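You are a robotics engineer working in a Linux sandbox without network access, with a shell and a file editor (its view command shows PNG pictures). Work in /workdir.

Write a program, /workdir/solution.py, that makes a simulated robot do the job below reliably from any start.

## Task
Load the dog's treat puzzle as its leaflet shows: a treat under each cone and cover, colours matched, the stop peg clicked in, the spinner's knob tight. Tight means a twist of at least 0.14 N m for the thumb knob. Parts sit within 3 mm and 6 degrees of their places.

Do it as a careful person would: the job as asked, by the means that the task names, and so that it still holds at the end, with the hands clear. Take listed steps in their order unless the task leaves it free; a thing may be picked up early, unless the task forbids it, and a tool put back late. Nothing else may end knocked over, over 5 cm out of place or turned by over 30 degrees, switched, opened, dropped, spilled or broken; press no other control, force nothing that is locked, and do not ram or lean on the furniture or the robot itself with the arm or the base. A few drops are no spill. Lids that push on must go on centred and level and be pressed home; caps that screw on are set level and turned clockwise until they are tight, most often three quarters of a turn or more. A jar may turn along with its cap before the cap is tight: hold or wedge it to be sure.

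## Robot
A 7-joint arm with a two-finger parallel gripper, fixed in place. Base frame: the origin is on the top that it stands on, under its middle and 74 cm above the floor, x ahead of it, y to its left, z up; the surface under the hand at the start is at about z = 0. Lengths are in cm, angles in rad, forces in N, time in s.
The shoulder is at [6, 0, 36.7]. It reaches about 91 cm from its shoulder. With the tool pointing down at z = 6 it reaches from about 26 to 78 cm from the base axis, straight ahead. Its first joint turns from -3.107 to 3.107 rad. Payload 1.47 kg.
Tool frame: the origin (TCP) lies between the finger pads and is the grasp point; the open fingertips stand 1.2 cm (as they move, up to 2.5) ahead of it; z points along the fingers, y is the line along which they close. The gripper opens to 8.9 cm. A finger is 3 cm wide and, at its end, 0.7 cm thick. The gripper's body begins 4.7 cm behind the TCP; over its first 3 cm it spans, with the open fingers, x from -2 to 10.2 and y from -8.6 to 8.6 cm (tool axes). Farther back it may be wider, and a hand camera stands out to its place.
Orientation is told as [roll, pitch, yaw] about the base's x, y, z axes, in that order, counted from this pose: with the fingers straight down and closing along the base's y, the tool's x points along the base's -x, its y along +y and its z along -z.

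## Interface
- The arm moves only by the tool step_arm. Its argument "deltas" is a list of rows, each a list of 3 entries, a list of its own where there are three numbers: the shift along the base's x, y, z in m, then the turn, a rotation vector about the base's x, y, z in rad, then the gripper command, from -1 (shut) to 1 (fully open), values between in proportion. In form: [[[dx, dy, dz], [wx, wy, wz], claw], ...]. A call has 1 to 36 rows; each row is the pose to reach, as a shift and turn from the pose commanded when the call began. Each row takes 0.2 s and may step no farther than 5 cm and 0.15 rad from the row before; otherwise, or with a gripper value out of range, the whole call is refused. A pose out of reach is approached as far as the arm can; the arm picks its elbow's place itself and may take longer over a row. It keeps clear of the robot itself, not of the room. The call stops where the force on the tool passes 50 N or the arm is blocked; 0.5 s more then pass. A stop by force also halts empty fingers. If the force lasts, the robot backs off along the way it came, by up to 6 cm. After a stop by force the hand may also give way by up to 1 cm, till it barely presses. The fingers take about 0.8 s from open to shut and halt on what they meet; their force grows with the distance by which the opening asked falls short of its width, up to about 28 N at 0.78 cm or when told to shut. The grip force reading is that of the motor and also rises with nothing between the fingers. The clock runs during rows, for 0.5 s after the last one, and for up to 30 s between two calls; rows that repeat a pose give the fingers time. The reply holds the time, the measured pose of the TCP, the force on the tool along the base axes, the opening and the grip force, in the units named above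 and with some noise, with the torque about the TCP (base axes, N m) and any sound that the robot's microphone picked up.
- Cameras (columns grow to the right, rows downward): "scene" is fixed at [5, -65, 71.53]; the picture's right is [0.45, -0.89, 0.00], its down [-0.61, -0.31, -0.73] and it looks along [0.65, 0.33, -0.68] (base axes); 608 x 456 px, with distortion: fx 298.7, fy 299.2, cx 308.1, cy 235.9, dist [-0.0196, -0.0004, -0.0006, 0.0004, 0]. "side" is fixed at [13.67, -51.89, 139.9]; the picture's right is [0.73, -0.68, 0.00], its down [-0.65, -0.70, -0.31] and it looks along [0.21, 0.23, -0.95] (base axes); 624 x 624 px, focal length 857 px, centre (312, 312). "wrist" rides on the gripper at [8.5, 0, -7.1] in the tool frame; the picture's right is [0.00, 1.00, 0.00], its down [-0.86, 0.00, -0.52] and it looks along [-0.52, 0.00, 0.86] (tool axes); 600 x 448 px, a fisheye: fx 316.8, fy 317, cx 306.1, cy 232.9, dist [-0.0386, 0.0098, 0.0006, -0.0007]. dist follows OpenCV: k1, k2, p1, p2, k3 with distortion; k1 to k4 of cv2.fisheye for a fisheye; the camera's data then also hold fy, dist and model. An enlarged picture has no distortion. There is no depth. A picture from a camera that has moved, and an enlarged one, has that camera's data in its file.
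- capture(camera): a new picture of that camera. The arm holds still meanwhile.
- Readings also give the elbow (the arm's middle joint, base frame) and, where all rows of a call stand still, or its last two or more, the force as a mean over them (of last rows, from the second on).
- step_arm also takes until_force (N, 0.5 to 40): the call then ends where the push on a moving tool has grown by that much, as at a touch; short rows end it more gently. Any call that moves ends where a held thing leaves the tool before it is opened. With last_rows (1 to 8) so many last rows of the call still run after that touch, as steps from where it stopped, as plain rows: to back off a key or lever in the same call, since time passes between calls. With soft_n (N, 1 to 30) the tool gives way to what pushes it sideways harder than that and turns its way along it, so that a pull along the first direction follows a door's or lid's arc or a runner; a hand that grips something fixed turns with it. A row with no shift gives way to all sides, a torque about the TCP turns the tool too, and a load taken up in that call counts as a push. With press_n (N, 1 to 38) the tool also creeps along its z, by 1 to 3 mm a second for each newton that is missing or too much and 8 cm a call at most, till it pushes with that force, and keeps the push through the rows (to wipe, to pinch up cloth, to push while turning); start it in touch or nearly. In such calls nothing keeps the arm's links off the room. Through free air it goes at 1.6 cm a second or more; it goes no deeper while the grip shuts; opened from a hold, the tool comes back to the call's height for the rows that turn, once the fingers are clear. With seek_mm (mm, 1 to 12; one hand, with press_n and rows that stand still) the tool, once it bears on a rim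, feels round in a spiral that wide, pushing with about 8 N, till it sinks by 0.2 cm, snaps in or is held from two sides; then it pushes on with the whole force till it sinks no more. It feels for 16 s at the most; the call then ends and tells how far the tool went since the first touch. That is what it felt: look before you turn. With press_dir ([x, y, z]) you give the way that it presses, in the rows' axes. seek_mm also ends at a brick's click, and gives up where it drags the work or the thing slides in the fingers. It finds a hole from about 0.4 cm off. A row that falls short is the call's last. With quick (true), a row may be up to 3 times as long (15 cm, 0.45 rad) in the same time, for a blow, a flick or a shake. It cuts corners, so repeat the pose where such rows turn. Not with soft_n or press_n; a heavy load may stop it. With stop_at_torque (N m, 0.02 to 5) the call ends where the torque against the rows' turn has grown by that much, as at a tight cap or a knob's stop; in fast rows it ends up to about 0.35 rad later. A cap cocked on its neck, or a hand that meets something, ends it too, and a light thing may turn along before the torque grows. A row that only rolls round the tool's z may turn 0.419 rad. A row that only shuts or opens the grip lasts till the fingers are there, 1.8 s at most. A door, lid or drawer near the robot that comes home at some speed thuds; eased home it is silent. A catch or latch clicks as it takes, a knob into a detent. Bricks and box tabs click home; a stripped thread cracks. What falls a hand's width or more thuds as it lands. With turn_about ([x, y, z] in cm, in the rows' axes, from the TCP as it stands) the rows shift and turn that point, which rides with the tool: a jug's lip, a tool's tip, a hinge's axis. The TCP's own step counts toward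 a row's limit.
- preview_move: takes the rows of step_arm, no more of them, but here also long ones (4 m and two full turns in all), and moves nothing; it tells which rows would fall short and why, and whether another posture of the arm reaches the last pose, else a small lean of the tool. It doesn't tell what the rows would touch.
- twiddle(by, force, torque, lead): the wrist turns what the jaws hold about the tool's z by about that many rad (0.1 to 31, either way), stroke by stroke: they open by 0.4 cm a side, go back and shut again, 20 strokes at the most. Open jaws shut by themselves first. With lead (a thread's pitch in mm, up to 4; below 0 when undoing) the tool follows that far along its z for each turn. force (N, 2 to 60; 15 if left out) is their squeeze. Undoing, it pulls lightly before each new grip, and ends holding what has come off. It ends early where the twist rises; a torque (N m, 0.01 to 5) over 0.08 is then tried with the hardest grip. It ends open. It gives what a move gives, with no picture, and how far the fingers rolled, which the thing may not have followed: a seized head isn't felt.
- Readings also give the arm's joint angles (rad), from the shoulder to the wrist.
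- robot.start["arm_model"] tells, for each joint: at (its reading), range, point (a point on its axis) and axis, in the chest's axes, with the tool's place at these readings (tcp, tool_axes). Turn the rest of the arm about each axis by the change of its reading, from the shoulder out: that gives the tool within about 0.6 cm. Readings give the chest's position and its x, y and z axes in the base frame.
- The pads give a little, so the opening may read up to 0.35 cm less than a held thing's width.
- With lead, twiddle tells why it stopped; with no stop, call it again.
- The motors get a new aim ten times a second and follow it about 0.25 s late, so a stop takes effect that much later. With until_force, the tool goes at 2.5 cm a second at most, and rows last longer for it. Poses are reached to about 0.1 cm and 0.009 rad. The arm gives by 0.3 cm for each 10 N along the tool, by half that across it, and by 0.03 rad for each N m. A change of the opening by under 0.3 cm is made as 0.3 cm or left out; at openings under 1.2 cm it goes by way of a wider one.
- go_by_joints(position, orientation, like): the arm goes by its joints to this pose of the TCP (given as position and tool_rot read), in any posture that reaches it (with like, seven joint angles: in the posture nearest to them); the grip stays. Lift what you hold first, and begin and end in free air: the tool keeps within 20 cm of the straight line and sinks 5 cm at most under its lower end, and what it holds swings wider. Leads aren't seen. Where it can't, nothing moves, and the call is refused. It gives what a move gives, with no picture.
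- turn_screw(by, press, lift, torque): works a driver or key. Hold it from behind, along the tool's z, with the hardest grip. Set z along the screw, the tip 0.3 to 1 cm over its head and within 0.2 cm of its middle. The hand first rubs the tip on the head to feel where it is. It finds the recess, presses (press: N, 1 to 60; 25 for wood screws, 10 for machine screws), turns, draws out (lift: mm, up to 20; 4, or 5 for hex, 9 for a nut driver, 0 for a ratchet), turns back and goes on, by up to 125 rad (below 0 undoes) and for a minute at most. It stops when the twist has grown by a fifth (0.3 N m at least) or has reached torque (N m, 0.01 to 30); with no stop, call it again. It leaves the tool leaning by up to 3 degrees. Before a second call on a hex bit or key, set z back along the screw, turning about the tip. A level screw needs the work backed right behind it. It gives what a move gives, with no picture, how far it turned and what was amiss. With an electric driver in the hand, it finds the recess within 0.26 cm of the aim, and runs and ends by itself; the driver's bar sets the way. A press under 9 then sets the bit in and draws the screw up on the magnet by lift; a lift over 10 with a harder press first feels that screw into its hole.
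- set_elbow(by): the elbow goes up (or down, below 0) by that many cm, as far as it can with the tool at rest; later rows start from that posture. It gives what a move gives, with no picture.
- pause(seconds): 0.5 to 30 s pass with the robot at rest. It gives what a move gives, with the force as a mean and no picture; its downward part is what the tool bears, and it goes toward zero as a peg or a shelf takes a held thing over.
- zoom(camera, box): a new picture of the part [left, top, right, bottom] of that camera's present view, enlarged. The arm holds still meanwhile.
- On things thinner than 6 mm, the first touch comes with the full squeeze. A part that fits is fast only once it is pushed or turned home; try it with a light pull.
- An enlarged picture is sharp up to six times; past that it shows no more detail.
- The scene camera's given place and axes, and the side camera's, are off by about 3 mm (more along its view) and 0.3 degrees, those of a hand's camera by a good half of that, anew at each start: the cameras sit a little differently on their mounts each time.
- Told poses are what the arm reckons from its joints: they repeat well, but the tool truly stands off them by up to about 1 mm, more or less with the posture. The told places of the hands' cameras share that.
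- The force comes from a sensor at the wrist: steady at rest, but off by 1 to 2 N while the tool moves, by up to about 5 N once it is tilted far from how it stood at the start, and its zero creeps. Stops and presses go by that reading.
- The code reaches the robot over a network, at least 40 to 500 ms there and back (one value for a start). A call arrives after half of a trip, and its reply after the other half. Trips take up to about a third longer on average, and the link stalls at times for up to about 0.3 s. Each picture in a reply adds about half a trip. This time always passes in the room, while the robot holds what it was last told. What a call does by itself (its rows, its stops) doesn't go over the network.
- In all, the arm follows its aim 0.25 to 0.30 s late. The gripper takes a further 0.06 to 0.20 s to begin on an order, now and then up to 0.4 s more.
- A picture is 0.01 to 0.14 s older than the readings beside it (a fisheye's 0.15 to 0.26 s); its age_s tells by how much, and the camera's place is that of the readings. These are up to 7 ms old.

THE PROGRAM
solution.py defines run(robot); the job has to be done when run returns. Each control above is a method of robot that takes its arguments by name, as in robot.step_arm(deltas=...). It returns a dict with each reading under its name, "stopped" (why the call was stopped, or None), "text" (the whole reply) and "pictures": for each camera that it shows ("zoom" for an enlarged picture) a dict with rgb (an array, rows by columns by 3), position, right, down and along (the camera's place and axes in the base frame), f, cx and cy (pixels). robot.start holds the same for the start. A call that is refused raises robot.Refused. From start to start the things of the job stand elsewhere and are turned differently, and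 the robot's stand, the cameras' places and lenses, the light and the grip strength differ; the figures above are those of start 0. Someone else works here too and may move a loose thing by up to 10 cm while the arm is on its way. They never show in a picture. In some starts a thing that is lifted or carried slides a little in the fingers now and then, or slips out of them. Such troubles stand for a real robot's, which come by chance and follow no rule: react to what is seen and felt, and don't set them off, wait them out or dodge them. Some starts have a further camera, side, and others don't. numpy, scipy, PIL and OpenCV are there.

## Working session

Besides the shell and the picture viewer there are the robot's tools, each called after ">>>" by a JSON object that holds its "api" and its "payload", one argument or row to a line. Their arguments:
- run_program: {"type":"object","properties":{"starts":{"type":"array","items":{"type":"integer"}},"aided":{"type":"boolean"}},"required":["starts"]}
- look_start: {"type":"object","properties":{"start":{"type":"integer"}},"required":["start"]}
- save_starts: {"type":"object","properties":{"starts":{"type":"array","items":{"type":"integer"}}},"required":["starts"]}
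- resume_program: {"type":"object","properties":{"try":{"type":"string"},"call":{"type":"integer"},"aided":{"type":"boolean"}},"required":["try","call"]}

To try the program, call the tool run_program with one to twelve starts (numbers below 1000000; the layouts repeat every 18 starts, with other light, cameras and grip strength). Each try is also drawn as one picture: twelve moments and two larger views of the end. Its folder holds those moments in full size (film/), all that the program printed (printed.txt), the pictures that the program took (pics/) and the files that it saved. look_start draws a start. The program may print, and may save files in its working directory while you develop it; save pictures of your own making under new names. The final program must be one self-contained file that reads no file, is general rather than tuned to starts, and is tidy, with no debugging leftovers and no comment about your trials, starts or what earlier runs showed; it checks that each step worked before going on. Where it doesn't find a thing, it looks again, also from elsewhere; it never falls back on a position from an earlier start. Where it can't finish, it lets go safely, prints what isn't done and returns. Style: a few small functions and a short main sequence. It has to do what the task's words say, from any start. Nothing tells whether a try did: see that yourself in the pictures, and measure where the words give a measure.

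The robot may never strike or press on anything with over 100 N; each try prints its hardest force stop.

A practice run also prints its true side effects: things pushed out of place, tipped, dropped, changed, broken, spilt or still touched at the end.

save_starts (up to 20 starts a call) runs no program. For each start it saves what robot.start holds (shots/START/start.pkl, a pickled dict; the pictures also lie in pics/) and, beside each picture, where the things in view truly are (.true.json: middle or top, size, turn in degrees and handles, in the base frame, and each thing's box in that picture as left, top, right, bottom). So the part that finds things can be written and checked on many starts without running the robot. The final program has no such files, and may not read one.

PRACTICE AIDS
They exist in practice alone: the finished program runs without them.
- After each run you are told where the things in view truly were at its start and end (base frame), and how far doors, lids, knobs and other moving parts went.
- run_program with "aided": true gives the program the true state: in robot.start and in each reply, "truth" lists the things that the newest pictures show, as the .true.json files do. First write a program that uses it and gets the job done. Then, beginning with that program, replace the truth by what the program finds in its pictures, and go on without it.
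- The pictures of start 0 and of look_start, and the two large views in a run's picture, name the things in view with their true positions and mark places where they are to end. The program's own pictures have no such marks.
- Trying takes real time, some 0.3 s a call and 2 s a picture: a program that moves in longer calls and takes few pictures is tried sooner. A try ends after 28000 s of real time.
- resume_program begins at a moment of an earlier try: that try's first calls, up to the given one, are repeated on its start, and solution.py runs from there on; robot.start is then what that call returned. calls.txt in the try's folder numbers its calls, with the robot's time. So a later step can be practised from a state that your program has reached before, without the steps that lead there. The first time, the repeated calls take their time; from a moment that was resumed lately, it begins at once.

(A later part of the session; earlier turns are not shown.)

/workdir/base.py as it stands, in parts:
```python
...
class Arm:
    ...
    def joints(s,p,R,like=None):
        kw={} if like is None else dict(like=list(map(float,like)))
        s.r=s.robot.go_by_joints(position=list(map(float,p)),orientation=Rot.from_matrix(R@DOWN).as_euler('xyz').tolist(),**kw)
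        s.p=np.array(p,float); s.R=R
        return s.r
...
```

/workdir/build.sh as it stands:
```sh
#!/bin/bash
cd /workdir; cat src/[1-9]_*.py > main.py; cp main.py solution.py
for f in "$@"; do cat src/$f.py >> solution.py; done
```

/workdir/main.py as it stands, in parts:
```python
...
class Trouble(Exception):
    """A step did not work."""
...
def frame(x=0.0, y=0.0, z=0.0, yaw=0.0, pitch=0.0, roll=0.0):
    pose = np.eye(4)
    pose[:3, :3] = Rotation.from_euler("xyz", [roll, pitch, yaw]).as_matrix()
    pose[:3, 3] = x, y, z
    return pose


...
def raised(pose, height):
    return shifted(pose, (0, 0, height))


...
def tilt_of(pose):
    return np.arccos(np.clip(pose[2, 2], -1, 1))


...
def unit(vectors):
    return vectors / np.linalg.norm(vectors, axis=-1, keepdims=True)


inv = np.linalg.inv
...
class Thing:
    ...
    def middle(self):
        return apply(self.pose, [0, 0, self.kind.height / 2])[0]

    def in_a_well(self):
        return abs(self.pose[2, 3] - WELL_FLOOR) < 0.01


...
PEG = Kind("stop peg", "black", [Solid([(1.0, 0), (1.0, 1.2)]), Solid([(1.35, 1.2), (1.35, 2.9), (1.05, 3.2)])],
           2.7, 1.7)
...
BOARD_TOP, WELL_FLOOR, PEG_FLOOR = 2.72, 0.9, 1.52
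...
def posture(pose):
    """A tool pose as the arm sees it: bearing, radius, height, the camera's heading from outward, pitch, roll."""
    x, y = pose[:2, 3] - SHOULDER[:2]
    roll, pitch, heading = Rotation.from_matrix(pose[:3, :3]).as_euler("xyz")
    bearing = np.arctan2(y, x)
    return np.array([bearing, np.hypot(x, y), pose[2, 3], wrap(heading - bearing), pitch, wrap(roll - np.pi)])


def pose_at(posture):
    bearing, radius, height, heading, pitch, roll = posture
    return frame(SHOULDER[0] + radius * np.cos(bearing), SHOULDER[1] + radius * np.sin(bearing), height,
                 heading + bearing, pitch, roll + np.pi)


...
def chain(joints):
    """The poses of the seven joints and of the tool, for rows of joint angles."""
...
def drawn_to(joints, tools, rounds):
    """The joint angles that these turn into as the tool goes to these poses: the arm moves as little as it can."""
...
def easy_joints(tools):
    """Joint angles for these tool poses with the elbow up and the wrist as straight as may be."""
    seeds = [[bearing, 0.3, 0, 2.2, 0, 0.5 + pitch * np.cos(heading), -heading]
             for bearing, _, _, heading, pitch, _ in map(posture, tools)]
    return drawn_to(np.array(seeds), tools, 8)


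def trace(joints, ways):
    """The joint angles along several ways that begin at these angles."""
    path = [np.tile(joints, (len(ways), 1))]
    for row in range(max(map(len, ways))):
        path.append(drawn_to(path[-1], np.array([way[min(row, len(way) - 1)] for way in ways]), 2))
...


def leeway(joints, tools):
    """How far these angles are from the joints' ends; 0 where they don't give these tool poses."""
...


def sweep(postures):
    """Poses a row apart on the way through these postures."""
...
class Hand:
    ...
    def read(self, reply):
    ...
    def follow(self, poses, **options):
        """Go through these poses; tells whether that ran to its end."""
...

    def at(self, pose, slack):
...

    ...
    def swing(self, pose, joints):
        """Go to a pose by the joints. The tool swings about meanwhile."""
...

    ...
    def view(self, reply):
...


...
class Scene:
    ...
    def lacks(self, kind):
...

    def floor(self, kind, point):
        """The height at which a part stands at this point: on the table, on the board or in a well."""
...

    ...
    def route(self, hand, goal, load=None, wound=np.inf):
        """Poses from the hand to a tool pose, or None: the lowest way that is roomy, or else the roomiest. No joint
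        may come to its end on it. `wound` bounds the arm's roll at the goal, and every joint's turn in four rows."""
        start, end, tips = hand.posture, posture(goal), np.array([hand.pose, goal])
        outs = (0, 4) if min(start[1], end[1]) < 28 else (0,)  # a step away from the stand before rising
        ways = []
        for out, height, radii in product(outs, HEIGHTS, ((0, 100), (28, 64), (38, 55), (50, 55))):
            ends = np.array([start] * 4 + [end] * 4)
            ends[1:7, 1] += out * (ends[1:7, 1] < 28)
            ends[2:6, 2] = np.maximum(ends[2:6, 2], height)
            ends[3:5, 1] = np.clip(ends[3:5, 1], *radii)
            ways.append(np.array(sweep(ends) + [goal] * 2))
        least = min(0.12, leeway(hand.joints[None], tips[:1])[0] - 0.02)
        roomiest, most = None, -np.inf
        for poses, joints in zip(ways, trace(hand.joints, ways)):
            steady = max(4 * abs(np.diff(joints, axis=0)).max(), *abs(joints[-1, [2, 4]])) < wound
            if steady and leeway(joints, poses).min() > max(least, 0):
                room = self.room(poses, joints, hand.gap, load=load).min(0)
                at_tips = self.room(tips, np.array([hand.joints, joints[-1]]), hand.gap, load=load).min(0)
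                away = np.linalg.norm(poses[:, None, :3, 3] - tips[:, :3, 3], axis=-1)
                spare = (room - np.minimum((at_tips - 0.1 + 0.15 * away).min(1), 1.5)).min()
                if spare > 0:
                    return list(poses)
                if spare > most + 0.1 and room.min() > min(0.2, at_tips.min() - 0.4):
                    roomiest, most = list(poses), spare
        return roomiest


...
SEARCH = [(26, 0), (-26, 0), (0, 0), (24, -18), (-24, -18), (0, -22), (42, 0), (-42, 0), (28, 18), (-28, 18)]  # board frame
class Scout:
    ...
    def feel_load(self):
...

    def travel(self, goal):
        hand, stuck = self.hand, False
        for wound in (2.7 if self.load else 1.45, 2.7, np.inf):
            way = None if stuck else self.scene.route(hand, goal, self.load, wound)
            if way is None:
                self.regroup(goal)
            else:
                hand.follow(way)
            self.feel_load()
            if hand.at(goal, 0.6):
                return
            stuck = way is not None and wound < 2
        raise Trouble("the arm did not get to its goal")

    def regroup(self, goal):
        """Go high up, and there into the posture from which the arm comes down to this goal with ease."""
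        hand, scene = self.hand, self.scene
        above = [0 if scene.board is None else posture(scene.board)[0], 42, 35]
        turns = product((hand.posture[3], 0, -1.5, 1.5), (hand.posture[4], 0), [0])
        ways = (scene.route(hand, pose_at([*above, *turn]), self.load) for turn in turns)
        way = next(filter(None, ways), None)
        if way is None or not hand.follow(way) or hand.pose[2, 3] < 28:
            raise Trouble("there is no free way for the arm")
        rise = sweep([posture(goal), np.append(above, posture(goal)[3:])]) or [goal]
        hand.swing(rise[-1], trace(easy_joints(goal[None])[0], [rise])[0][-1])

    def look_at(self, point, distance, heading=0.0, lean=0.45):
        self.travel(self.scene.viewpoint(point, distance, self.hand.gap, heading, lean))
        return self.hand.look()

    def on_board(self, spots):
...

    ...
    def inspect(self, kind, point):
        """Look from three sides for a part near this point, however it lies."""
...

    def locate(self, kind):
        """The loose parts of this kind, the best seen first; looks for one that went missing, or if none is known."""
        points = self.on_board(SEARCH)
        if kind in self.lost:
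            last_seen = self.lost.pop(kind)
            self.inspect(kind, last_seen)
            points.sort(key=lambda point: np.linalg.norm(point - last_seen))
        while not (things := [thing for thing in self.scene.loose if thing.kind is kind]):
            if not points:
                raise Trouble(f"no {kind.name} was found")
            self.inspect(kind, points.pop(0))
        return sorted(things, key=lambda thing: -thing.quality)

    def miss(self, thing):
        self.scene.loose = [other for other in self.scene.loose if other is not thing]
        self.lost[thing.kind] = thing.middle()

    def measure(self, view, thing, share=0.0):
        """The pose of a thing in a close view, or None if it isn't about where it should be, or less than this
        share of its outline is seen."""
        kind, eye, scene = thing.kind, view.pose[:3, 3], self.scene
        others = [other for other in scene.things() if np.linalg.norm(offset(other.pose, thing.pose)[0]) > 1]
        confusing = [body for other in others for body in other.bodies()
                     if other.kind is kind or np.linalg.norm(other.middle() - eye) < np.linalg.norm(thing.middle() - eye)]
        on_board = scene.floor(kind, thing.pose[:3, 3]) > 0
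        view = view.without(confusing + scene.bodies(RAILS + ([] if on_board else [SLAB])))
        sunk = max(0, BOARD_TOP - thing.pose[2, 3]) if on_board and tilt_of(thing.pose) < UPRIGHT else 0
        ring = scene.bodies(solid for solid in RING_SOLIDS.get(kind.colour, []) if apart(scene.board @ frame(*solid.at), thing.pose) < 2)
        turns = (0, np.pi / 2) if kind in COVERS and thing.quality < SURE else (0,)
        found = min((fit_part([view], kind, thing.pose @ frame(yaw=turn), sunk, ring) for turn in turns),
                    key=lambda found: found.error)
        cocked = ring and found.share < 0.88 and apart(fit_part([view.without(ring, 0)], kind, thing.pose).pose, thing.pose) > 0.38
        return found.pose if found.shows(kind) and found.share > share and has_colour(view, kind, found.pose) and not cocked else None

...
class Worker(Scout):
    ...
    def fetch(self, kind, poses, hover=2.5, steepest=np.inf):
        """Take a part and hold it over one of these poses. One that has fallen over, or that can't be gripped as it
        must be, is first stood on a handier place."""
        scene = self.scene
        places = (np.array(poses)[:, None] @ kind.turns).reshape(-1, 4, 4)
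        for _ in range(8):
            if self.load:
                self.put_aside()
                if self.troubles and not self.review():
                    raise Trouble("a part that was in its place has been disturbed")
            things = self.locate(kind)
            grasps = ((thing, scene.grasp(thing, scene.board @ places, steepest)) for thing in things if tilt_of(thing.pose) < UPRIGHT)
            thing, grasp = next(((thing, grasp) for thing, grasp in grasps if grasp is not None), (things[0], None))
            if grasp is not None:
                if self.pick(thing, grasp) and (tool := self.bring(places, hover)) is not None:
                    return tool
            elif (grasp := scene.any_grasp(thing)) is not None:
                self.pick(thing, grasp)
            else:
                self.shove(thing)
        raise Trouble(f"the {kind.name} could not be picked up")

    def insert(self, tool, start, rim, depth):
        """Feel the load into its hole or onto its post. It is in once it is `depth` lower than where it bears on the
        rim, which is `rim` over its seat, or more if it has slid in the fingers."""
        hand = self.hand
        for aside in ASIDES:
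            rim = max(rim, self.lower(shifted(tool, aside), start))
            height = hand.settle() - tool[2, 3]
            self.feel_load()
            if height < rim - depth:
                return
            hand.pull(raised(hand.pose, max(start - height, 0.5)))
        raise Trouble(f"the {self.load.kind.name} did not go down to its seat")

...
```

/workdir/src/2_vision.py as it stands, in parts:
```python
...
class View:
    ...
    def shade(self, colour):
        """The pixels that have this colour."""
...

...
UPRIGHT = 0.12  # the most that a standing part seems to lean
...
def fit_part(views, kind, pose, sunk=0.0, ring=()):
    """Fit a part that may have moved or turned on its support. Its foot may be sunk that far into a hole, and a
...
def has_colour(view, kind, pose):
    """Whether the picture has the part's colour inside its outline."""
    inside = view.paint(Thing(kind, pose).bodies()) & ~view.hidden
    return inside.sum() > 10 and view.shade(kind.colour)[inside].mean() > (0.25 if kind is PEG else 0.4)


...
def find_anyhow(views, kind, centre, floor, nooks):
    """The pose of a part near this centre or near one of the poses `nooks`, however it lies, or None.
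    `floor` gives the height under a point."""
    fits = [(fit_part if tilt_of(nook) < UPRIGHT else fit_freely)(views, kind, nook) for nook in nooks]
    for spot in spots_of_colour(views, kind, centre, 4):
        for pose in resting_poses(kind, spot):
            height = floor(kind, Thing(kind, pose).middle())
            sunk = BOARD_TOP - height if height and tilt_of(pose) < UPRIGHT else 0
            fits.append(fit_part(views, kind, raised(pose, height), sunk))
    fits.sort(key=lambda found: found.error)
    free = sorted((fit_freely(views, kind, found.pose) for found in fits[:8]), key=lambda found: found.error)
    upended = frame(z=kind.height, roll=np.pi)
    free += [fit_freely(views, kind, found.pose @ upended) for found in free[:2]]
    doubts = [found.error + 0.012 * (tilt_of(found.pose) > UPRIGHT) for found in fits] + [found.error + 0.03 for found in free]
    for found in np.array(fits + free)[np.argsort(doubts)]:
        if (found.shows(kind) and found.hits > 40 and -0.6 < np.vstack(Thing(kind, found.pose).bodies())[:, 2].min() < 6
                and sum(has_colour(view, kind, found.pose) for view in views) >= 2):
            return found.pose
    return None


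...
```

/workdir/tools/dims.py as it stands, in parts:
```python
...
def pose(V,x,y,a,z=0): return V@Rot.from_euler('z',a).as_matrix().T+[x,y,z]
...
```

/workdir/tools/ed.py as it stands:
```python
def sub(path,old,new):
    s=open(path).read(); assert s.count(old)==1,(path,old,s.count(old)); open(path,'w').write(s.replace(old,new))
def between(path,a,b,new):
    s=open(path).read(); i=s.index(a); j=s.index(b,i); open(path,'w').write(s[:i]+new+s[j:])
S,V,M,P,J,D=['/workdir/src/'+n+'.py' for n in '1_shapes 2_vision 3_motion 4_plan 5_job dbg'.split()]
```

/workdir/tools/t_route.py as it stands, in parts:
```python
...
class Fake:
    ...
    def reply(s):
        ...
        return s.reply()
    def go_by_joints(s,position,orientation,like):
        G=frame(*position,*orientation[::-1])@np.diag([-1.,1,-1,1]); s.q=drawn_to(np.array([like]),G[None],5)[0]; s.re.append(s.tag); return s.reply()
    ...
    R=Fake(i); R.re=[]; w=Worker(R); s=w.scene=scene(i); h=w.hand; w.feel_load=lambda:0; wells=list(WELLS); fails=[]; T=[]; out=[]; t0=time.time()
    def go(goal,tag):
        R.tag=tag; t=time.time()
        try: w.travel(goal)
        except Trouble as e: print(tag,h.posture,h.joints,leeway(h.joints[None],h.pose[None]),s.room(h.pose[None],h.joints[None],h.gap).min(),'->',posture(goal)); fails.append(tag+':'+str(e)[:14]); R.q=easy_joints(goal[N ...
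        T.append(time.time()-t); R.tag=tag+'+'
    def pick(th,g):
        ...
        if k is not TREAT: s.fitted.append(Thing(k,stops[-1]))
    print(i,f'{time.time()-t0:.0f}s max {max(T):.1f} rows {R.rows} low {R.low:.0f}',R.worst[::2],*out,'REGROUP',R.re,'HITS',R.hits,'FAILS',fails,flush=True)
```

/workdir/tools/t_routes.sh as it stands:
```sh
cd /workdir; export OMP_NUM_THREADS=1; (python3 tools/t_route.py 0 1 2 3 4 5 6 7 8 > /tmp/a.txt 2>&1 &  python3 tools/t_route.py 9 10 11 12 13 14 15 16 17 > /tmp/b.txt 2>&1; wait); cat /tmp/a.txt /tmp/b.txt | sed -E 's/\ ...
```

>>> {"api": "resume_program", "payload": {
  "try": "044_start13",
  "call": 285,
  "aided": true
}}

```text
start 13: the program ran to its end; ended at 753 s after 3 calls; force stops 0; side effects: none; picture: runs/045_start13/film.png
truly, at the start (base frame, cm): puzzle board middle [24.2, -38.9, 2.8], turned -95.0 degrees; liver treat middle [10.4, -15.9, 0.8], turned -86.0 degrees; liver treat middle [17.8, -17.1, 0.8], turned -48.0 degrees; liver treat middle [23.5, -4.5, 0.8], turned -5.0 degrees; liver treat middle [31.3, -15.4, 0.8], turned 51.0 degrees; liver treat middle [23.2, -16.7, 0.8], turned 75.0 degrees; wooden cone middle [35.0, -9.7, 2.6], turned -90.0 degrees; wooden cone middle [22.6, 2.7, 2.6], turned -80.0 degrees; wooden cone middle [38.1, -17.7, 2.6], turned -81.0 degrees; sliding cover middle [22.2, -75.9, 1.7], turned -106.0 degrees; sliding cover middle [5.9, -57.6, 1.7], turned -123.0 degrees; bone spinner middle [37.8, -63.3, 0.8], turned -74.0 degrees; stop peg middle [26.4, -62.7, 1.6], turned -126.0 degrees; thumb knob middle [17.7, -65.5, 1.4], turned -99.0 degrees; puzzle leaflet middle [54.7, -28.2, 13.3], turned -82.0 degrees
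truly, at the end (base frame, cm): puzzle board middle [24.2, -38.9, 2.8], turned -95.0 degrees; liver treat middle [19.9, -50.1, 3.5], turned -121.0 degrees; liver treat middle [18.3, -34.7, 1.7], turned -8.0 degrees; liver treat middle [26.9, -32.1, 3.5], turned 17.0 degrees; liver treat middle [19.1, -27.0, 1.7], turned 30.0 degrees; liver treat middle [25.3, -32.3, 2.1], turned 89.0 degrees; wooden cone middle [35.0, -9.7, 2.6], turned -90.0 degrees; wooden cone middle [22.6, 2.7, 2.6], turned -80.0 degrees; wooden cone middle [38.1, -17.7, 2.6], turned -81.0 degrees; sliding cover middle [22.2, -75.9, 1.7], turned -106.0 degrees; sliding cover middle [5.9, -57.6, 1.7], turned -123.0 degrees; bone spinner middle [37.8, -63.3, 0.8], turned -74.0 degrees; stop peg middle [26.4, -62.7, 1.6], turned -126.0 degrees; thumb knob middle [17.7, -65.5, 1.4], turned -99.0 degrees; puzzle leaflet middle [54.7, -28.2, 13.3], turned -82.0 degrees
10 None [-2.63  1.18  0.9   2.    0.61  0.77 -2.39] [-16.6, -17.5, 44.92] [-1.36 50.93 10.79  1.26 -1.3  -0.02] 1.6000000000000227 ['elbow: [-16.6, -17.5, 44.92]']
30 None [-2.13  0.87  0.36  1.93  1.16  1.15 -2.69] [-6.0, -22.71, 51.89] [-1.36 50.92 10.78  1.26 -1.3  -0.03] 1.5 ['elbow: [-6.0, -22.71, 51.89]']
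30 None [-1.98  0.84  0.19  1.93  1.26  1.25 -2.72] [-3.1, -23.59, 52.51] [-1.36 50.98 10.79  1.25 -1.3  -0.02] 1.1000000000000227 ['elbow: [-3.1, -23.59, 52.51]']
```

```bash
cd /workdir; export PYTHONPATH=tools:$PYTHONPATH; python3 - <<'E'
from ed import *
between(J,'    def travel(self, goal):','    def look_at(','''    def travel(self, goal):
        """Go to a tool pose. Where that doesn't work, raise the elbow, and then change the arm's whole posture."""
        hand, easy = self.hand, 2.7 if self.load else 1.45
        for attempt, wound in enumerate((easy, easy, 2.7, np.inf)):
            if attempt == 1:
                hand.read(self.robot.set_elbow(by=40))
            elif attempt > 1:
                self.regroup(goal)
            if way := self.scene.route(hand, goal, self.load, wound):
                hand.follow(way)
            self.feel_load()
            if hand.at(goal, 0.6):
                return
        raise Trouble("the arm did not get to its goal")

    def regroup(self, goal):
        """Go high up, and there into the posture from which the arm comes down to this goal with ease."""
        hand, scene = self.hand, self.scene
        above = [0 if scene.board is None else posture(scene.board)[0], 42, 35]
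        turns = product((hand.posture[3], 0, -1.5, 1.5), (hand.posture[4], 0), [0])
        ways = (scene.route(hand, pose_at([*above, *turn]), self.load) for turn in turns)
        if (way := next(filter(None, ways), None)) and hand.follow(way) and hand.at(way[-1], 3):
            rise = sweep([posture(goal), np.append(above, posture(goal)[3:])]) or [goal]
            hand.swing(rise[-1], trace(easy_joints(goal[None])[0], [rise])[0][-1])
        self.feel_load()

''')
between(J,'    def locate(self, kind):','    def miss(','''    def locate(self, kind):
        """The loose parts of this kind, the best seen first; looks about until none is missing."""
        points = self.on_board(SEARCH)
        if kind in self.lost:
            last_seen = self.lost.pop(kind)
            points = [last_seen] + sorted(points, key=lambda point: np.linalg.norm(point - last_seen))
            self.inspect(kind, points.pop(0))
        while self.scene.lacks(kind):
            if not points:
                raise Trouble(f"a {kind.name} was not found")
            self.inspect(kind, points.pop(0))
        return sorted((thing for thing in self.scene.loose if thing.kind is kind), key=lambda thing: -thing.quality)

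''')
sub(J,'''            things = self.locate(kind)
            grasps''','''            things = [thing for thing in self.locate(kind) if not thing.in_a_well()]
            things = [thing for thing in things if scene.floor(kind, thing.middle())] or things  # strays on the board first
            grasps''')
sub(V,'''    return inside.sum() > 10 and view.shade(kind.colour)[inside].mean() > (0.25 if kind is PEG else 0.4)
''','''    coloured = view.shade(kind.colour) | (kind is PEG) & (view.rgb.max(2) < 28)
    return inside.sum() > 10 and coloured[inside].mean() > (0.25 if kind is PEG else 0.4)
''')
sub(V,'''            sunk = BOARD_TOP - height if height and tilt_of(pose) < UPRIGHT else 0
            fits.append(fit_part(views, kind, raised(pose, height), sunk))
''','''            fits.append(fit_part(views, kind, raised(pose, height), BOARD_TOP - raised(pose, height)[2, 3] if 0 < height < BOARD_TOP else 0))
''')
sub('/workdir/tools/t_route.py','''    def go_by_joints(''','''    def set_elbow(s,by):
        T=chain(s.q[None])[0,7]; s.el+=1
        for _ in range(150):
            z=chain(s.q[None])[0,3,2,3]; g=(chain(s.q+1e-3*np.eye(7))[:,3,2,3]-z); q=drawn_to((s.q+.05*unit(g))[None],T[None],3)[0]
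            if chain(q[None])[0,3,2,3]<z+.002 or leeway(q[None],T[None])[0]<.15: break
            s.q=q
        return s.reply()
    el=0
    def go_by_joints(''')
sub('/workdir/tools/t_route.py',"'REGROUP',R.re,","'REGROUP',R.el,R.re,")
E
grep -n "def fit_part" -A12 src/2_vision.py
```

```text
333:def fit_part(views, kind, pose, sunk=0.0, ring=()):
334-    """Fit a part that may have moved or turned on its support. Its foot may be sunk that far into a hole, and a
335-    ring of its own colour may stand round it."""
336-    base = frame(*pose[:3, 3])
337-    bodies = Thing(kind, inv(base) @ pose).bodies() + [body - base[:3, 3] for body in ring]
338-    if sunk:
339-        bodies = [np.maximum(body, [-np.inf, -np.inf, min(sunk, kind.height - 0.2)]) for body in bodies]
340-    turning = kind.symmetry == 2 or tilt_of(pose) > UPRIGHT
341-    found = fit(views, {kind.colour: bodies}, base, (0.5, 0.5, 0, 0, 0, 0.2 * turning), (0.9, 0.5, 0.25, 0.15))
342-    found.pose = found.pose @ inv(base) @ pose
343-    return found
344-
345-
```

```bash
cd /workdir; export PYTHONPATH=tools:$PYTHONPATH; python3 - <<'E'
from ed import *
between(V,'def fit_part(','    turning = ','''def fit_part(views, kind, pose, rim=0.0, ring=()):
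    """Fit a part that may have moved or turned on its support. It may stand in a hole with its rim at that height,
    and a ring of its own colour may stand round it."""
    base = frame(*pose[:3, 3])
    lowest = [-np.inf, -np.inf, min(rim - pose[2, 3], kind.height - 0.2)]
    bodies = [np.maximum(body, lowest) for body in Thing(kind, inv(base) @ pose).bodies()] + [body - base[:3, 3] for body in ring]
''')
sub(V,"BOARD_TOP - raised(pose, height)[2, 3] if 0 < height < BOARD_TOP else 0))","BOARD_TOP * (height > 0)))")
sub(J,"        sunk = max(0, BOARD_TOP - thing.pose[2, 3]) if on_board and tilt_of(thing.pose) < UPRIGHT else 0\n","        rim = BOARD_TOP * (on_board and tilt_of(thing.pose) < UPRIGHT)\n")
sub(J,"frame(yaw=turn), sunk, ring)","frame(yaw=turn), rim, ring)")
E
./build.sh; export OMP_NUM_THREADS=1; (PER=2 python3 tools/t_insp.py 0/2 '044*' > /tmp/a.txt 2>&1 & PER=2 python3 tools/t_insp.py 1/2 '044*' > /tmp/b.txt 2>&1; wait); cat /tmp/a.txt /tmp/b.txt | sort | grep -vE " ok " | cut -c1-170; cat /tmp/a.txt /tmp/b.txt | grep -c " ok "
```

```text
044_start13 treat [120, 123, 125] [ 26.72 -32.45   3.25] 0 [([26.7, -32.3, 3.5], 59)] 8s
044_start13 treat [83, 85, 87] [ 25.24 -31.64   2.23] 31 [([25.4, -31.6, 2.1], 90)] 8s
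044_start17 treat [119, 121, 123] None [([46.0, -20.4, 2.1], 90), ([45.4, -21.8, 2.1], 90)] 8s
044_start17 treat [74, 77, 79] None [([46.0, -20.4, 2.1], 90)] 11s
26
```

```bash
cd /workdir; export PYTHONPATH=tools:$PYTHONPATH; bash tools/t_routes.sh 2>&1 | tail -40 | cut -c1-200
```

```text
0 18s max 0.8 rows 1162 low 32 [1.58 1.29 2.58 2.6 ] R 2 ['white look'] HITS [] FAILS []
1 15s max 1.2 rows 1109 low 37 [3.02 2.57 1.49 2.62] R 2 [] HITS [] FAILS []
2 17s max 0.5 rows 1185 low 37 [3.21 2.69 1.64 2.58] R 1 [] HITS ['brown app+'] FAILS []
3 16s max 0.7 rows 1139 low 36 [1.82 1.34 1.31 2.8 ] R 2 [] HITS [] FAILS []
4 15s max 0.5 rows 1055 low 36 [1.64 1.39 1.42 2.36] R 1 [] HITS [] FAILS []
5 16s max 1.5 rows 1051 low 33 [2.14 1.59 1.33 2.69] R 1 [] HITS [] FAILS []
6 17s max 0.7 rows 1152 low 37 [2.72 2.89 1.06 2.38] R 1 ['brown look'] HITS [] FAILS []
7 18s max 1.2 rows 1170 low 36 [1.94 1.49 1.25 2.55] R 1 [] HITS [] FAILS []
8 17s max 0.6 rows 1133 low 38 [2.64 2.91 1.57 2.53] R 2 ['blue look'] HITS [] FAILS []
9 23s max 3.4 rows 1056 low 37 [1.86 1.54 1.36 2.61] R 2 [] HITS [] FAILS []
10 17s max 0.6 rows 1056 low 36 [1.97 1.42 1.26 2.45] R 2 ['brown look'] HITS [] FAILS []
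11 17s max 0.7 rows 1031 low 38 [2.09 2.62 1.29 2.48] R 0 [] HITS [] FAILS []
12 15s max 0.4 rows 1152 low 36 [2.64 2.93 1.25 2.59] R 1 ['blue look'] HITS [] FAILS []
13 16s max 1.6 rows 1120 low 37 [2.97 2.57 1.68 2.59] R 3 ['yellow look', 'purple look'] HITS [] FAILS []
14 20s max 2.1 rows 1129 low 54 [2.77 2.64 1.38 2.77] R 1 ['white look'] HITS [] FAILS []
15 17s max 0.5 rows 1122 low 32 [1.56 1.31 2.57 2.56] R 2 ['white look'] HITS [] FAILS []
16 15s max 0.5 rows 1092 low 48 [3.02 2.34 1.36 2.73] R 0 [] HITS [] FAILS []
17 17s max 0.6 rows 1066 low 36 [1.81 1.2  1.38 2.56] R 0 [] HITS [] FAILS []
```

```bash
cd /workdir; export PYTHONPATH=tools:$PYTHONPATH; python3 - <<'E'
from ed import *
sub(J,'''        hand, easy = self.hand, 2.7 if self.load else 1.45
        for attempt, wound in enumerate((easy, easy, 2.7, np.inf)):
''','''        hand = self.hand
        for attempt, wound in enumerate((1.45, 2.6 if self.load else 1.45, 2.7, np.inf)):
''')
sub(P,"*abs(joints[-1, [2, 4]])) < wound","*abs(joints[-1, [2, 4]])) < wound and abs(joints[-1, 0]) < min(wound + 1.1, 2.8)")
E
./build.sh; bash tools/t_routes.sh 2>&1 | tail -40 | cut -c1-200
```

```text
0 18s max 0.8 rows 1147 low 32 [1.81 1.37 1.36 2.4 ] R 2 [] HITS [] FAILS []
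1 14s max 0.9 rows 1109 low 37 [3.02 2.57 1.51 2.62] R 1 [] HITS [] FAILS []
2 17s max 1.0 rows 1189 low 37 [3.45 2.92 1.63 2.58] R 2 [] HITS ['brown app+'] FAILS []
3 18s max 0.9 rows 1139 low 36 [1.82 1.34 1.31 2.8 ] R 2 [] HITS [] FAILS []
4 17s max 0.8 rows 1053 low 36 [2.17 2.81 1.45 2.36] R 3 [] HITS [] FAILS []
5 18s max 1.9 rows 1051 low 33 [2.14 1.59 1.33 2.69] R 1 [] HITS [] FAILS []
6 16s max 0.7 rows 1152 low 37 [2.73 2.9  1.06 2.38] R 2 ['brown look'] HITS [] FAILS []
7 17s max 0.7 rows 1179 low 36 [1.94 1.49 1.53 2.55] R 0 [] HITS [] FAILS []
8 17s max 0.5 rows 1130 low 34 [2.01 1.46 1.57 2.53] R 2 [] HITS [] FAILS []
9 23s max 3.6 rows 1056 low 37 [1.86 1.54 1.36 2.61] R 2 [] HITS [] FAILS []
10 17s max 0.6 rows 1056 low 36 [1.97 1.42 1.26 2.45] R 2 ['brown look'] HITS [] FAILS []
11 18s max 1.2 rows 1025 low 38 [1.78 1.64 1.   2.47] R 1 [] HITS [] FAILS []
12 17s max 0.5 rows 1147 low 34 [2.03 1.37 1.43 2.59] R 0 [] HITS [] FAILS []
13 18s max 1.6 rows 1120 low 37 [3.09 2.57 1.26 2.59] R 4 ['yellow look', 'purple look'] HITS ['slide+'] FAILS []
14 20s max 2.5 rows 1147 low 47 [2.3  2.15 1.33 2.77] R 1 [] HITS [] FAILS []
15 17s max 0.5 rows 1104 low 32 [1.56 1.31 1.37 2.56] R 2 [] HITS [] FAILS []
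16 17s max 0.6 rows 1093 low 48 [3.02 2.21 1.36 2.73] R 0 [] HITS [] FAILS []
17 17s max 0.6 rows 1063 low 36 [1.75 1.07 1.38 2.52] R 0 [] HITS [] FAILS []
```

```bash
cd /workdir; export PYTHONPATH=tools:$PYTHONPATH; sed -n '/def route/,$p' src/4_plan.py; sed -n '/def travel/,/def look_at/p' src/5_job.py; sed -e "s/    def go(goal,tag):/    def go(goal,tag):\n        print('   before',tag,h.joints)/" -e "s/T.append(time.time()-t); R.tag=tag+'+'/T.append(time.time()-t); R.tag=tag+'+'; print(tag,h.joints,h.posture[:4],R.hits)/" tools/t_route.py > /tmp/t_route2.py; python3 /tmp/t_route2.py 2 | grep -B6 -A2 -m1 "app+"; python3 /tmp/t_route2.py 13 | grep -B6 -A2 -m1 "slide+"
```

```text
    def route(self, hand, goal, load=None, wound=np.inf):
        """Poses from the hand to a tool pose, or None: the lowest way that is roomy, or else the roomiest. No joint
        may come to its end on it. `wound` bounds the arm's roll at the goal, and every joint's turn in four rows."""
        start, end, tips = hand.posture, posture(goal), np.array([hand.pose, goal])
        outs = (0, 4) if min(start[1], end[1]) < 28 else (0,)  # a step away from the stand before rising
        ways = []
        for out, height, radii in product(outs, HEIGHTS, ((0, 100), (28, 64), (38, 55), (50, 55))):
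            ends = np.array([start] * 4 + [end] * 4)
            ends[1:7, 1] += out * (ends[1:7, 1] < 28)
            ends[2:6, 2] = np.maximum(ends[2:6, 2], height)
            ends[3:5, 1] = np.clip(ends[3:5, 1], *radii)
            ways.append(np.array(sweep(ends) + [goal] * 2))
        least = min(0.12, leeway(hand.joints[None], tips[:1])[0] - 0.02)
        roomiest, most = None, -np.inf
        for poses, joints in zip(ways, trace(hand.joints, ways)):
            steady = max(4 * abs(np.diff(joints, axis=0)).max(), *abs(joints[-1, [2, 4]])) < wound and abs(joints[-1, 0]) < min(wound + 1.1, 2.8)
            if steady and leeway(joints, poses).min() > max(least, 0):
                room = self.room(poses, joints, hand.gap, load=load).min(0)
                at_tips = self.room(tips, np.array([hand.joints, joints[-1]]), hand.gap, load=load).min(0)
                away = np.linalg.norm(poses[:, None, :3, 3] - tips[:, :3, 3], axis=-1)
                spare = (room - np.minimum((at_tips - 0.1 + 0.15 * away).min(1), 1.5)).min()
                if spare > 0:
                    return list(poses)
                if spare > most + 0.1 and room.min() > min(0.2, at_tips.min() - 0.4):
                    roomiest, most = list(poses), spare
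        return roomiest
    def travel(self, goal):
        """Go to a tool pose. Where that doesn't work, raise the elbow, and then change the arm's whole posture."""
        hand = self.hand
        for attempt, wound in enumerate((1.45, 2.6 if self.load else 1.45, 2.7, np.inf)):
            if attempt == 1:
                hand.read(self.robot.set_elbow(by=40))
            elif attempt > 1:
                self.regroup(goal)
            if way := self.scene.route(hand, goal, self.load, wound):
                hand.follow(way)
            self.feel_load()
            if hand.at(goal, 0.6):
                return
        raise Trouble("the arm did not get to its goal")

    def regroup(self, goal):
        """Go high up, and there into the posture from which the arm comes down to this goal with ease."""
        hand, scene = self.hand, self.scene
        above = [0 if scene.board is None else posture(scene.board)[0], 42, 35]
        turns = product((hand.posture[3], 0, -1.5, 1.5), (hand.posture[4], 0), [0])
        ways = (scene.route(hand, pose_at([*above, *turn]), self.load) for turn in turns)
        if (way := next(filter(None, ways), None)) and hand.follow(way) and hand.at(way[-1], 3):
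            rise = sweep([posture(goal), np.append(above, posture(goal)[3:])]) or [goal]
            hand.swing(rise[-1], trace(easy_joints(goal[None])[0], [rise])[0][-1])
        self.feel_load()

    def look_at(self, point, distance, heading=0.0, lean=0.45):
brown BRING [-0.33  0.27  0.61  2.66 -0.53  0.3  -0.99] [ 0.39 34.86  8.44  1.38] []
   before brown look [-0.45  0.18  0.76  2.68 -0.35  0.36 -1.12]
brown look [ 1.58  0.3  -0.84  2.53 -0.44  0.66  2.33] [ 0.48 35.12 12.1  -1.7 ] []
   before brown app [ 1.58  0.3  -0.84  2.53 -0.44  0.66  2.33]
brown app [ 1.87 -0.27 -1.28  2.99 -0.85  0.35  0.69] [ 0.86 24.24 10.14 -0.12] []
   before brown BRING [ 2.99 -0.19 -2.43  2.93 -1.07  0.14  0.88]
brown BRING [ 2.52 -0.62 -2.24  2.33 -0.93  0.6  -0.76] [ 0.35 42.74  8.44  1.41] ['brown app+']
   before brown look [ 2.46 -0.57 -2.16  2.35 -0.85  0.64 -0.81]
brown look [ 1.1   0.42 -0.48  2.26 -0.47  0.74  2.27] [ 0.43 42.97 12.1  -1.68] ['brown app+']
yellow app [-1.54  1.16  0.41  1.03 -0.8   0.77  0.95] [-1.35 76.28 11.3  -0.5 ] []
   before yellow BRING [-1.51  1.26  0.4   0.93 -0.81  0.76  0.94]
yellow BRING [-1.03  0.41 -0.41  2.42 -1.1  -0.06  1.39] [-1.33 46.86  9.95 -0.33] []
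   before slide [-1.2   0.32 -0.23  2.45 -1.03  0.03  1.28]
slide [-2.22  0.5   0.89  2.21 -0.62  0.7  -0.8 ] [-1.33 47.03 14.12  1.24] []
   before yellow look [-3.05  0.19  1.85  2.84 -0.49  0.4  -0.69]
yellow look [-1.65  0.08  0.15  2.66  0.71  0.76 -2.59] [-1.23 30.18 12.32  1.71] ['slide+']
   before green app [-1.65  0.08  0.15  2.66  0.71  0.76 -2.59]
green app [-1.11  0.73 -0.53  1.77  0.5   0.78  0.26] [-1.57 57.6  11.4  -0.57] ['slide+']
```

```bash
cd /workdir; ls; wc -l src/*.py
```

```text
bak
base.py
board_views.pkl
build.sh
log.txt
main.py
part_views.pkl
pics
q.txt
runs
shots
solution.py
src
start0
tools
  238 src/1_shapes.py
  424 src/2_vision.py
  187 src/3_motion.py
  243 src/4_plan.py
  563 src/5_job.py
   99 src/dbg.py
   35 src/x_drop.py
   39 src/x_job.py
   18 src/x_reach.py
   11 src/x_res.py
    5 src/x_t.py
 1862 total
```

```bash
cd /workdir; cat src/3_motion.py
```

```text
# ---------------------------------------------------------------- the arm

def tool_pose(point, heading, lean):
    """The tool pointing down with its camera towards `heading`, leaning so that the camera's side rises."""
    return frame(*point, heading, -lean, np.pi)


def posture(pose):
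    """A tool pose as the arm sees it: bearing, radius, height, the camera's heading from outward, pitch, roll."""
    x, y = pose[:2, 3] - SHOULDER[:2]
    roll, pitch, heading = Rotation.from_matrix(pose[:3, :3]).as_euler("xyz")
    bearing = np.arctan2(y, x)
    return np.array([bearing, np.hypot(x, y), pose[2, 3], wrap(heading - bearing), pitch, wrap(roll - np.pi)])


def pose_at(posture):
    bearing, radius, height, heading, pitch, roll = posture
    return frame(SHOULDER[0] + radius * np.cos(bearing), SHOULDER[1] + radius * np.sin(bearing), height,
                 heading + bearing, pitch, roll + np.pi)


def offset(start, pose):
    """The shift and the rotation vector from one pose to another, in the base's axes."""
    turn = pose[..., :3, :3] @ np.swapaxes(start[..., :3, :3], -1, -2)
    return pose[..., :3, 3] - start[..., :3, 3], Rotation.from_matrix(turn).as_rotvec()


def chain(joints):
    """The poses of the seven joints and of the tool, for rows of joint angles."""
    poses = [np.eye(4)]
    for link, axis, angles in zip(LINKS, JOINT_AXES, joints.T):
        step = np.tile(link, (len(angles), 1, 1))
        step[:, :3, :3] = Rotation.from_rotvec(np.outer(angles, axis)).as_matrix()
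        poses.append(poses[-1] @ step)
    return np.stack(poses[1:] + [poses[-1] @ TOOL_LINK], 1)


def drawn_to(joints, tools, rounds):
    """The joint angles that these turn into as the tool goes to these poses: the arm moves as little as it can."""
    for _ in range(rounds):
        links = chain(joints)
        axes = (links[:, :7, :3, :3] @ JOINT_AXES[:, :, None])[..., 0]
        effects = np.concatenate([np.cross(axes, links[:, 7:, :3, 3] - links[:, :7, :3, 3]) / 100, axes], -1)
        shift, turn = offset(links[:, 7], tools)
        wanted = np.hstack([shift / 100, turn])[..., None]
        steps = (effects @ np.linalg.solve(effects.swapaxes(1, 2) @ effects + 2e-4 * np.eye(6), wanted))[..., 0]
        joints = joints + steps / np.maximum(2 * abs(steps).max(1, keepdims=True), 1)
    return joints


def easy_joints(tools):
    """Joint angles for these tool poses with the elbow up and the wrist as straight as may be."""
    seeds = [[bearing, 0.3, 0, 2.2, 0, 0.5 + pitch * np.cos(heading), -heading]
             for bearing, _, _, heading, pitch, _ in map(posture, tools)]
    return drawn_to(np.array(seeds), tools, 8)


def trace(joints, ways):
    """The joint angles along several ways that begin at these angles."""
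    path = [np.tile(joints, (len(ways), 1))]
    for row in range(max(map(len, ways))):
        path.append(drawn_to(path[-1], np.array([way[min(row, len(way) - 1)] for way in ways]), 2))
    return [angles[1:len(way) + 1] for way, angles in zip(ways, np.swapaxes(path, 0, 1))]


def leeway(joints, tools):
    """How far these angles are from the joints' ends; 0 where they don't give these tool poses."""
    shift, turn = offset(chain(joints)[:, 7], tools)
    reached = np.linalg.norm(shift, axis=1) + 10 * np.linalg.norm(turn, axis=1) < 0.5
    return reached * np.minimum(joints - JOINT_ENDS[0], JOINT_ENDS[1] - joints).min(1)


def sweep(postures):
    """Poses a row apart on the way through these postures."""
    poses = []
    for start, end in zip(postures, postures[1:]):
        change = end - start
        length = np.linalg.norm(change[:3] * [max(start[1], end[1]), 1, 1])
        turn = np.linalg.norm([change[0] + change[3], change[4], change[5]])
        rows = int(np.ceil(max(length / 3, turn / 0.12)))
        poses += [pose_at(start + change * (k + 1) / rows) for k in range(rows)]
    return poses


class Hand:
    """The robot's tool, with its latest readings."""

    def __init__(self, robot):
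        self.robot = robot
        self.claw = 1.0
        self.mount = np.eye(4)
        self.heard = ""
        self.unloaded = np.zeros(3)
        self.read(robot.start)

    def read(self, reply):
        self.reply = reply
        self.heard += str(reply.get("heard", ""))
        self.pose = frame(*reply["position"], *reply["tool_rot"][::-1]) @ np.diag([-1.0, 1, -1, 1])
        self.gap = reply["finger_gap"]
        self.posture = posture(self.pose)
        self.joints = np.array(reply["joint angles"])
        wound = self.joints[4] + self.joints[6]
        self.posture[3] = wrap(self.posture[3] + wound) - wound
        return reply

    def rows(self, poses):
        offsets = (offset(self.pose, pose) for pose in poses)
        return [[(shift / 100).tolist(), turn.tolist(), self.claw] for shift, turn in offsets]

    def follow(self, poses, **options):
        """Go through these poses; tells whether that ran to its end."""
        size = 36 if np.linalg.norm(offset(self.pose, poses[min(len(poses) - 1, 20)])[1]) < 1.2 else 22
        if self.read(self.robot.step_arm(deltas=self.rows(poses[:size]), **options))["stopped"]:
            return False
        return len(poses) <= size or (self.at(poses[size - 1], 1.0) and self.follow(poses[size:], **options))

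    def at(self, pose, slack):
        shift, turn = offset(self.pose, pose)
        return np.linalg.norm(shift) < slack and np.linalg.norm(turn) < slack / 10

    def straight(self, goal, step=1.5, **options):
        """Go in a straight line; tells whether the tool got there."""
        shift, turn = offset(self.pose, goal)
        rows = int(max(np.linalg.norm(shift) / step, np.linalg.norm(turn) / 0.1)) + 1
        turned = [twist([0, 0, 0, *turn * k / rows])[:3, :3] @ self.pose[:3, :3] for k in range(1, rows + 1)]
        poses = [shifted(self.pose, shift * k / rows) for k in range(1, rows + 1)]
        for pose, axes in zip(poses, turned):
            pose[:3, :3] = axes
        return self.follow(poses + [goal], **options) and self.at(goal, 0.4)

    def weigh(self):
        """Note the force that is read while nothing touches."""
        self.unloaded = np.array(self.reply["contact_force"])

    def borne(self):
        """The force with which the tool is held up."""
        return self.reply["contact_force"][2] - self.unloaded[2]

    def push(self, force, over=None):
        """Take a step towards pushing down with this force: over that pose, or else with no force sideways."""
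        shift = (self.reply["contact_force"] - self.unloaded - [0, 0, force]) * [0.03, 0.03, 0.04]
        if over is not None:
            shift[:2] = over[:2, 3] - self.pose[:2, 3]
        self.follow([shifted(self.pose, np.clip(shift, -0.4, 0.4) * k / 3) for k in (1, 2, 3, 3, 3)])

    def settle(self):
        """Push down lightly and give way sideways until the tool is at rest, then ease off; gives its height at rest."""
        for _ in range(12):
            self.push(6)
            if np.linalg.norm(self.reply["contact_force"] - self.unloaded - [0, 0, 6]) < 1.2:
                break
        height = self.pose[2, 3]
        self.push(2)
        return height

    def pull(self, goal):
        """Rise to a pose, unless something holds the tool back; tells whether it got there."""
        return self.straight(goal, 0.4, until_force=7 + np.clip(self.borne(), 0, 20))

    def press_home(self, lowest, over=None):
        """Push harder and harder until a snap is heard or the tool is down at that height; then ease off."""
        for force in (*range(6, 48, 3), 47, 47):
            if "snap" not in self.heard and self.pose[2, 3] > lowest:
                self.push(force, over)
        for _ in range(12):
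            if self.borne() > 4:
                self.push(max(self.borne() - 8, 1), over)

    def swing(self, pose, joints):
        """Go to a pose by the joints. The tool swings about meanwhile."""
        angles = Rotation.from_matrix(pose[:3, :3] * [-1, 1, -1]).as_euler("xyz")
        self.read(self.robot.go_by_joints(position=pose[:3, 3].tolist(), orientation=angles.tolist(), like=joints.tolist()))

    def set_gap(self, gap):
        self.claw = float(np.clip(2 * gap / FULL_GAP - 1, -1, 1))
        self.follow([self.pose])

    def look(self):
        return self.view(self.robot.capture(camera="wrist"))

    def view(self, reply):
        view = View(reply["pictures"]["wrist"])
        view.pose = view.told @ self.mount
        return view.without(hand_bodies(self.pose, self.gap))
```

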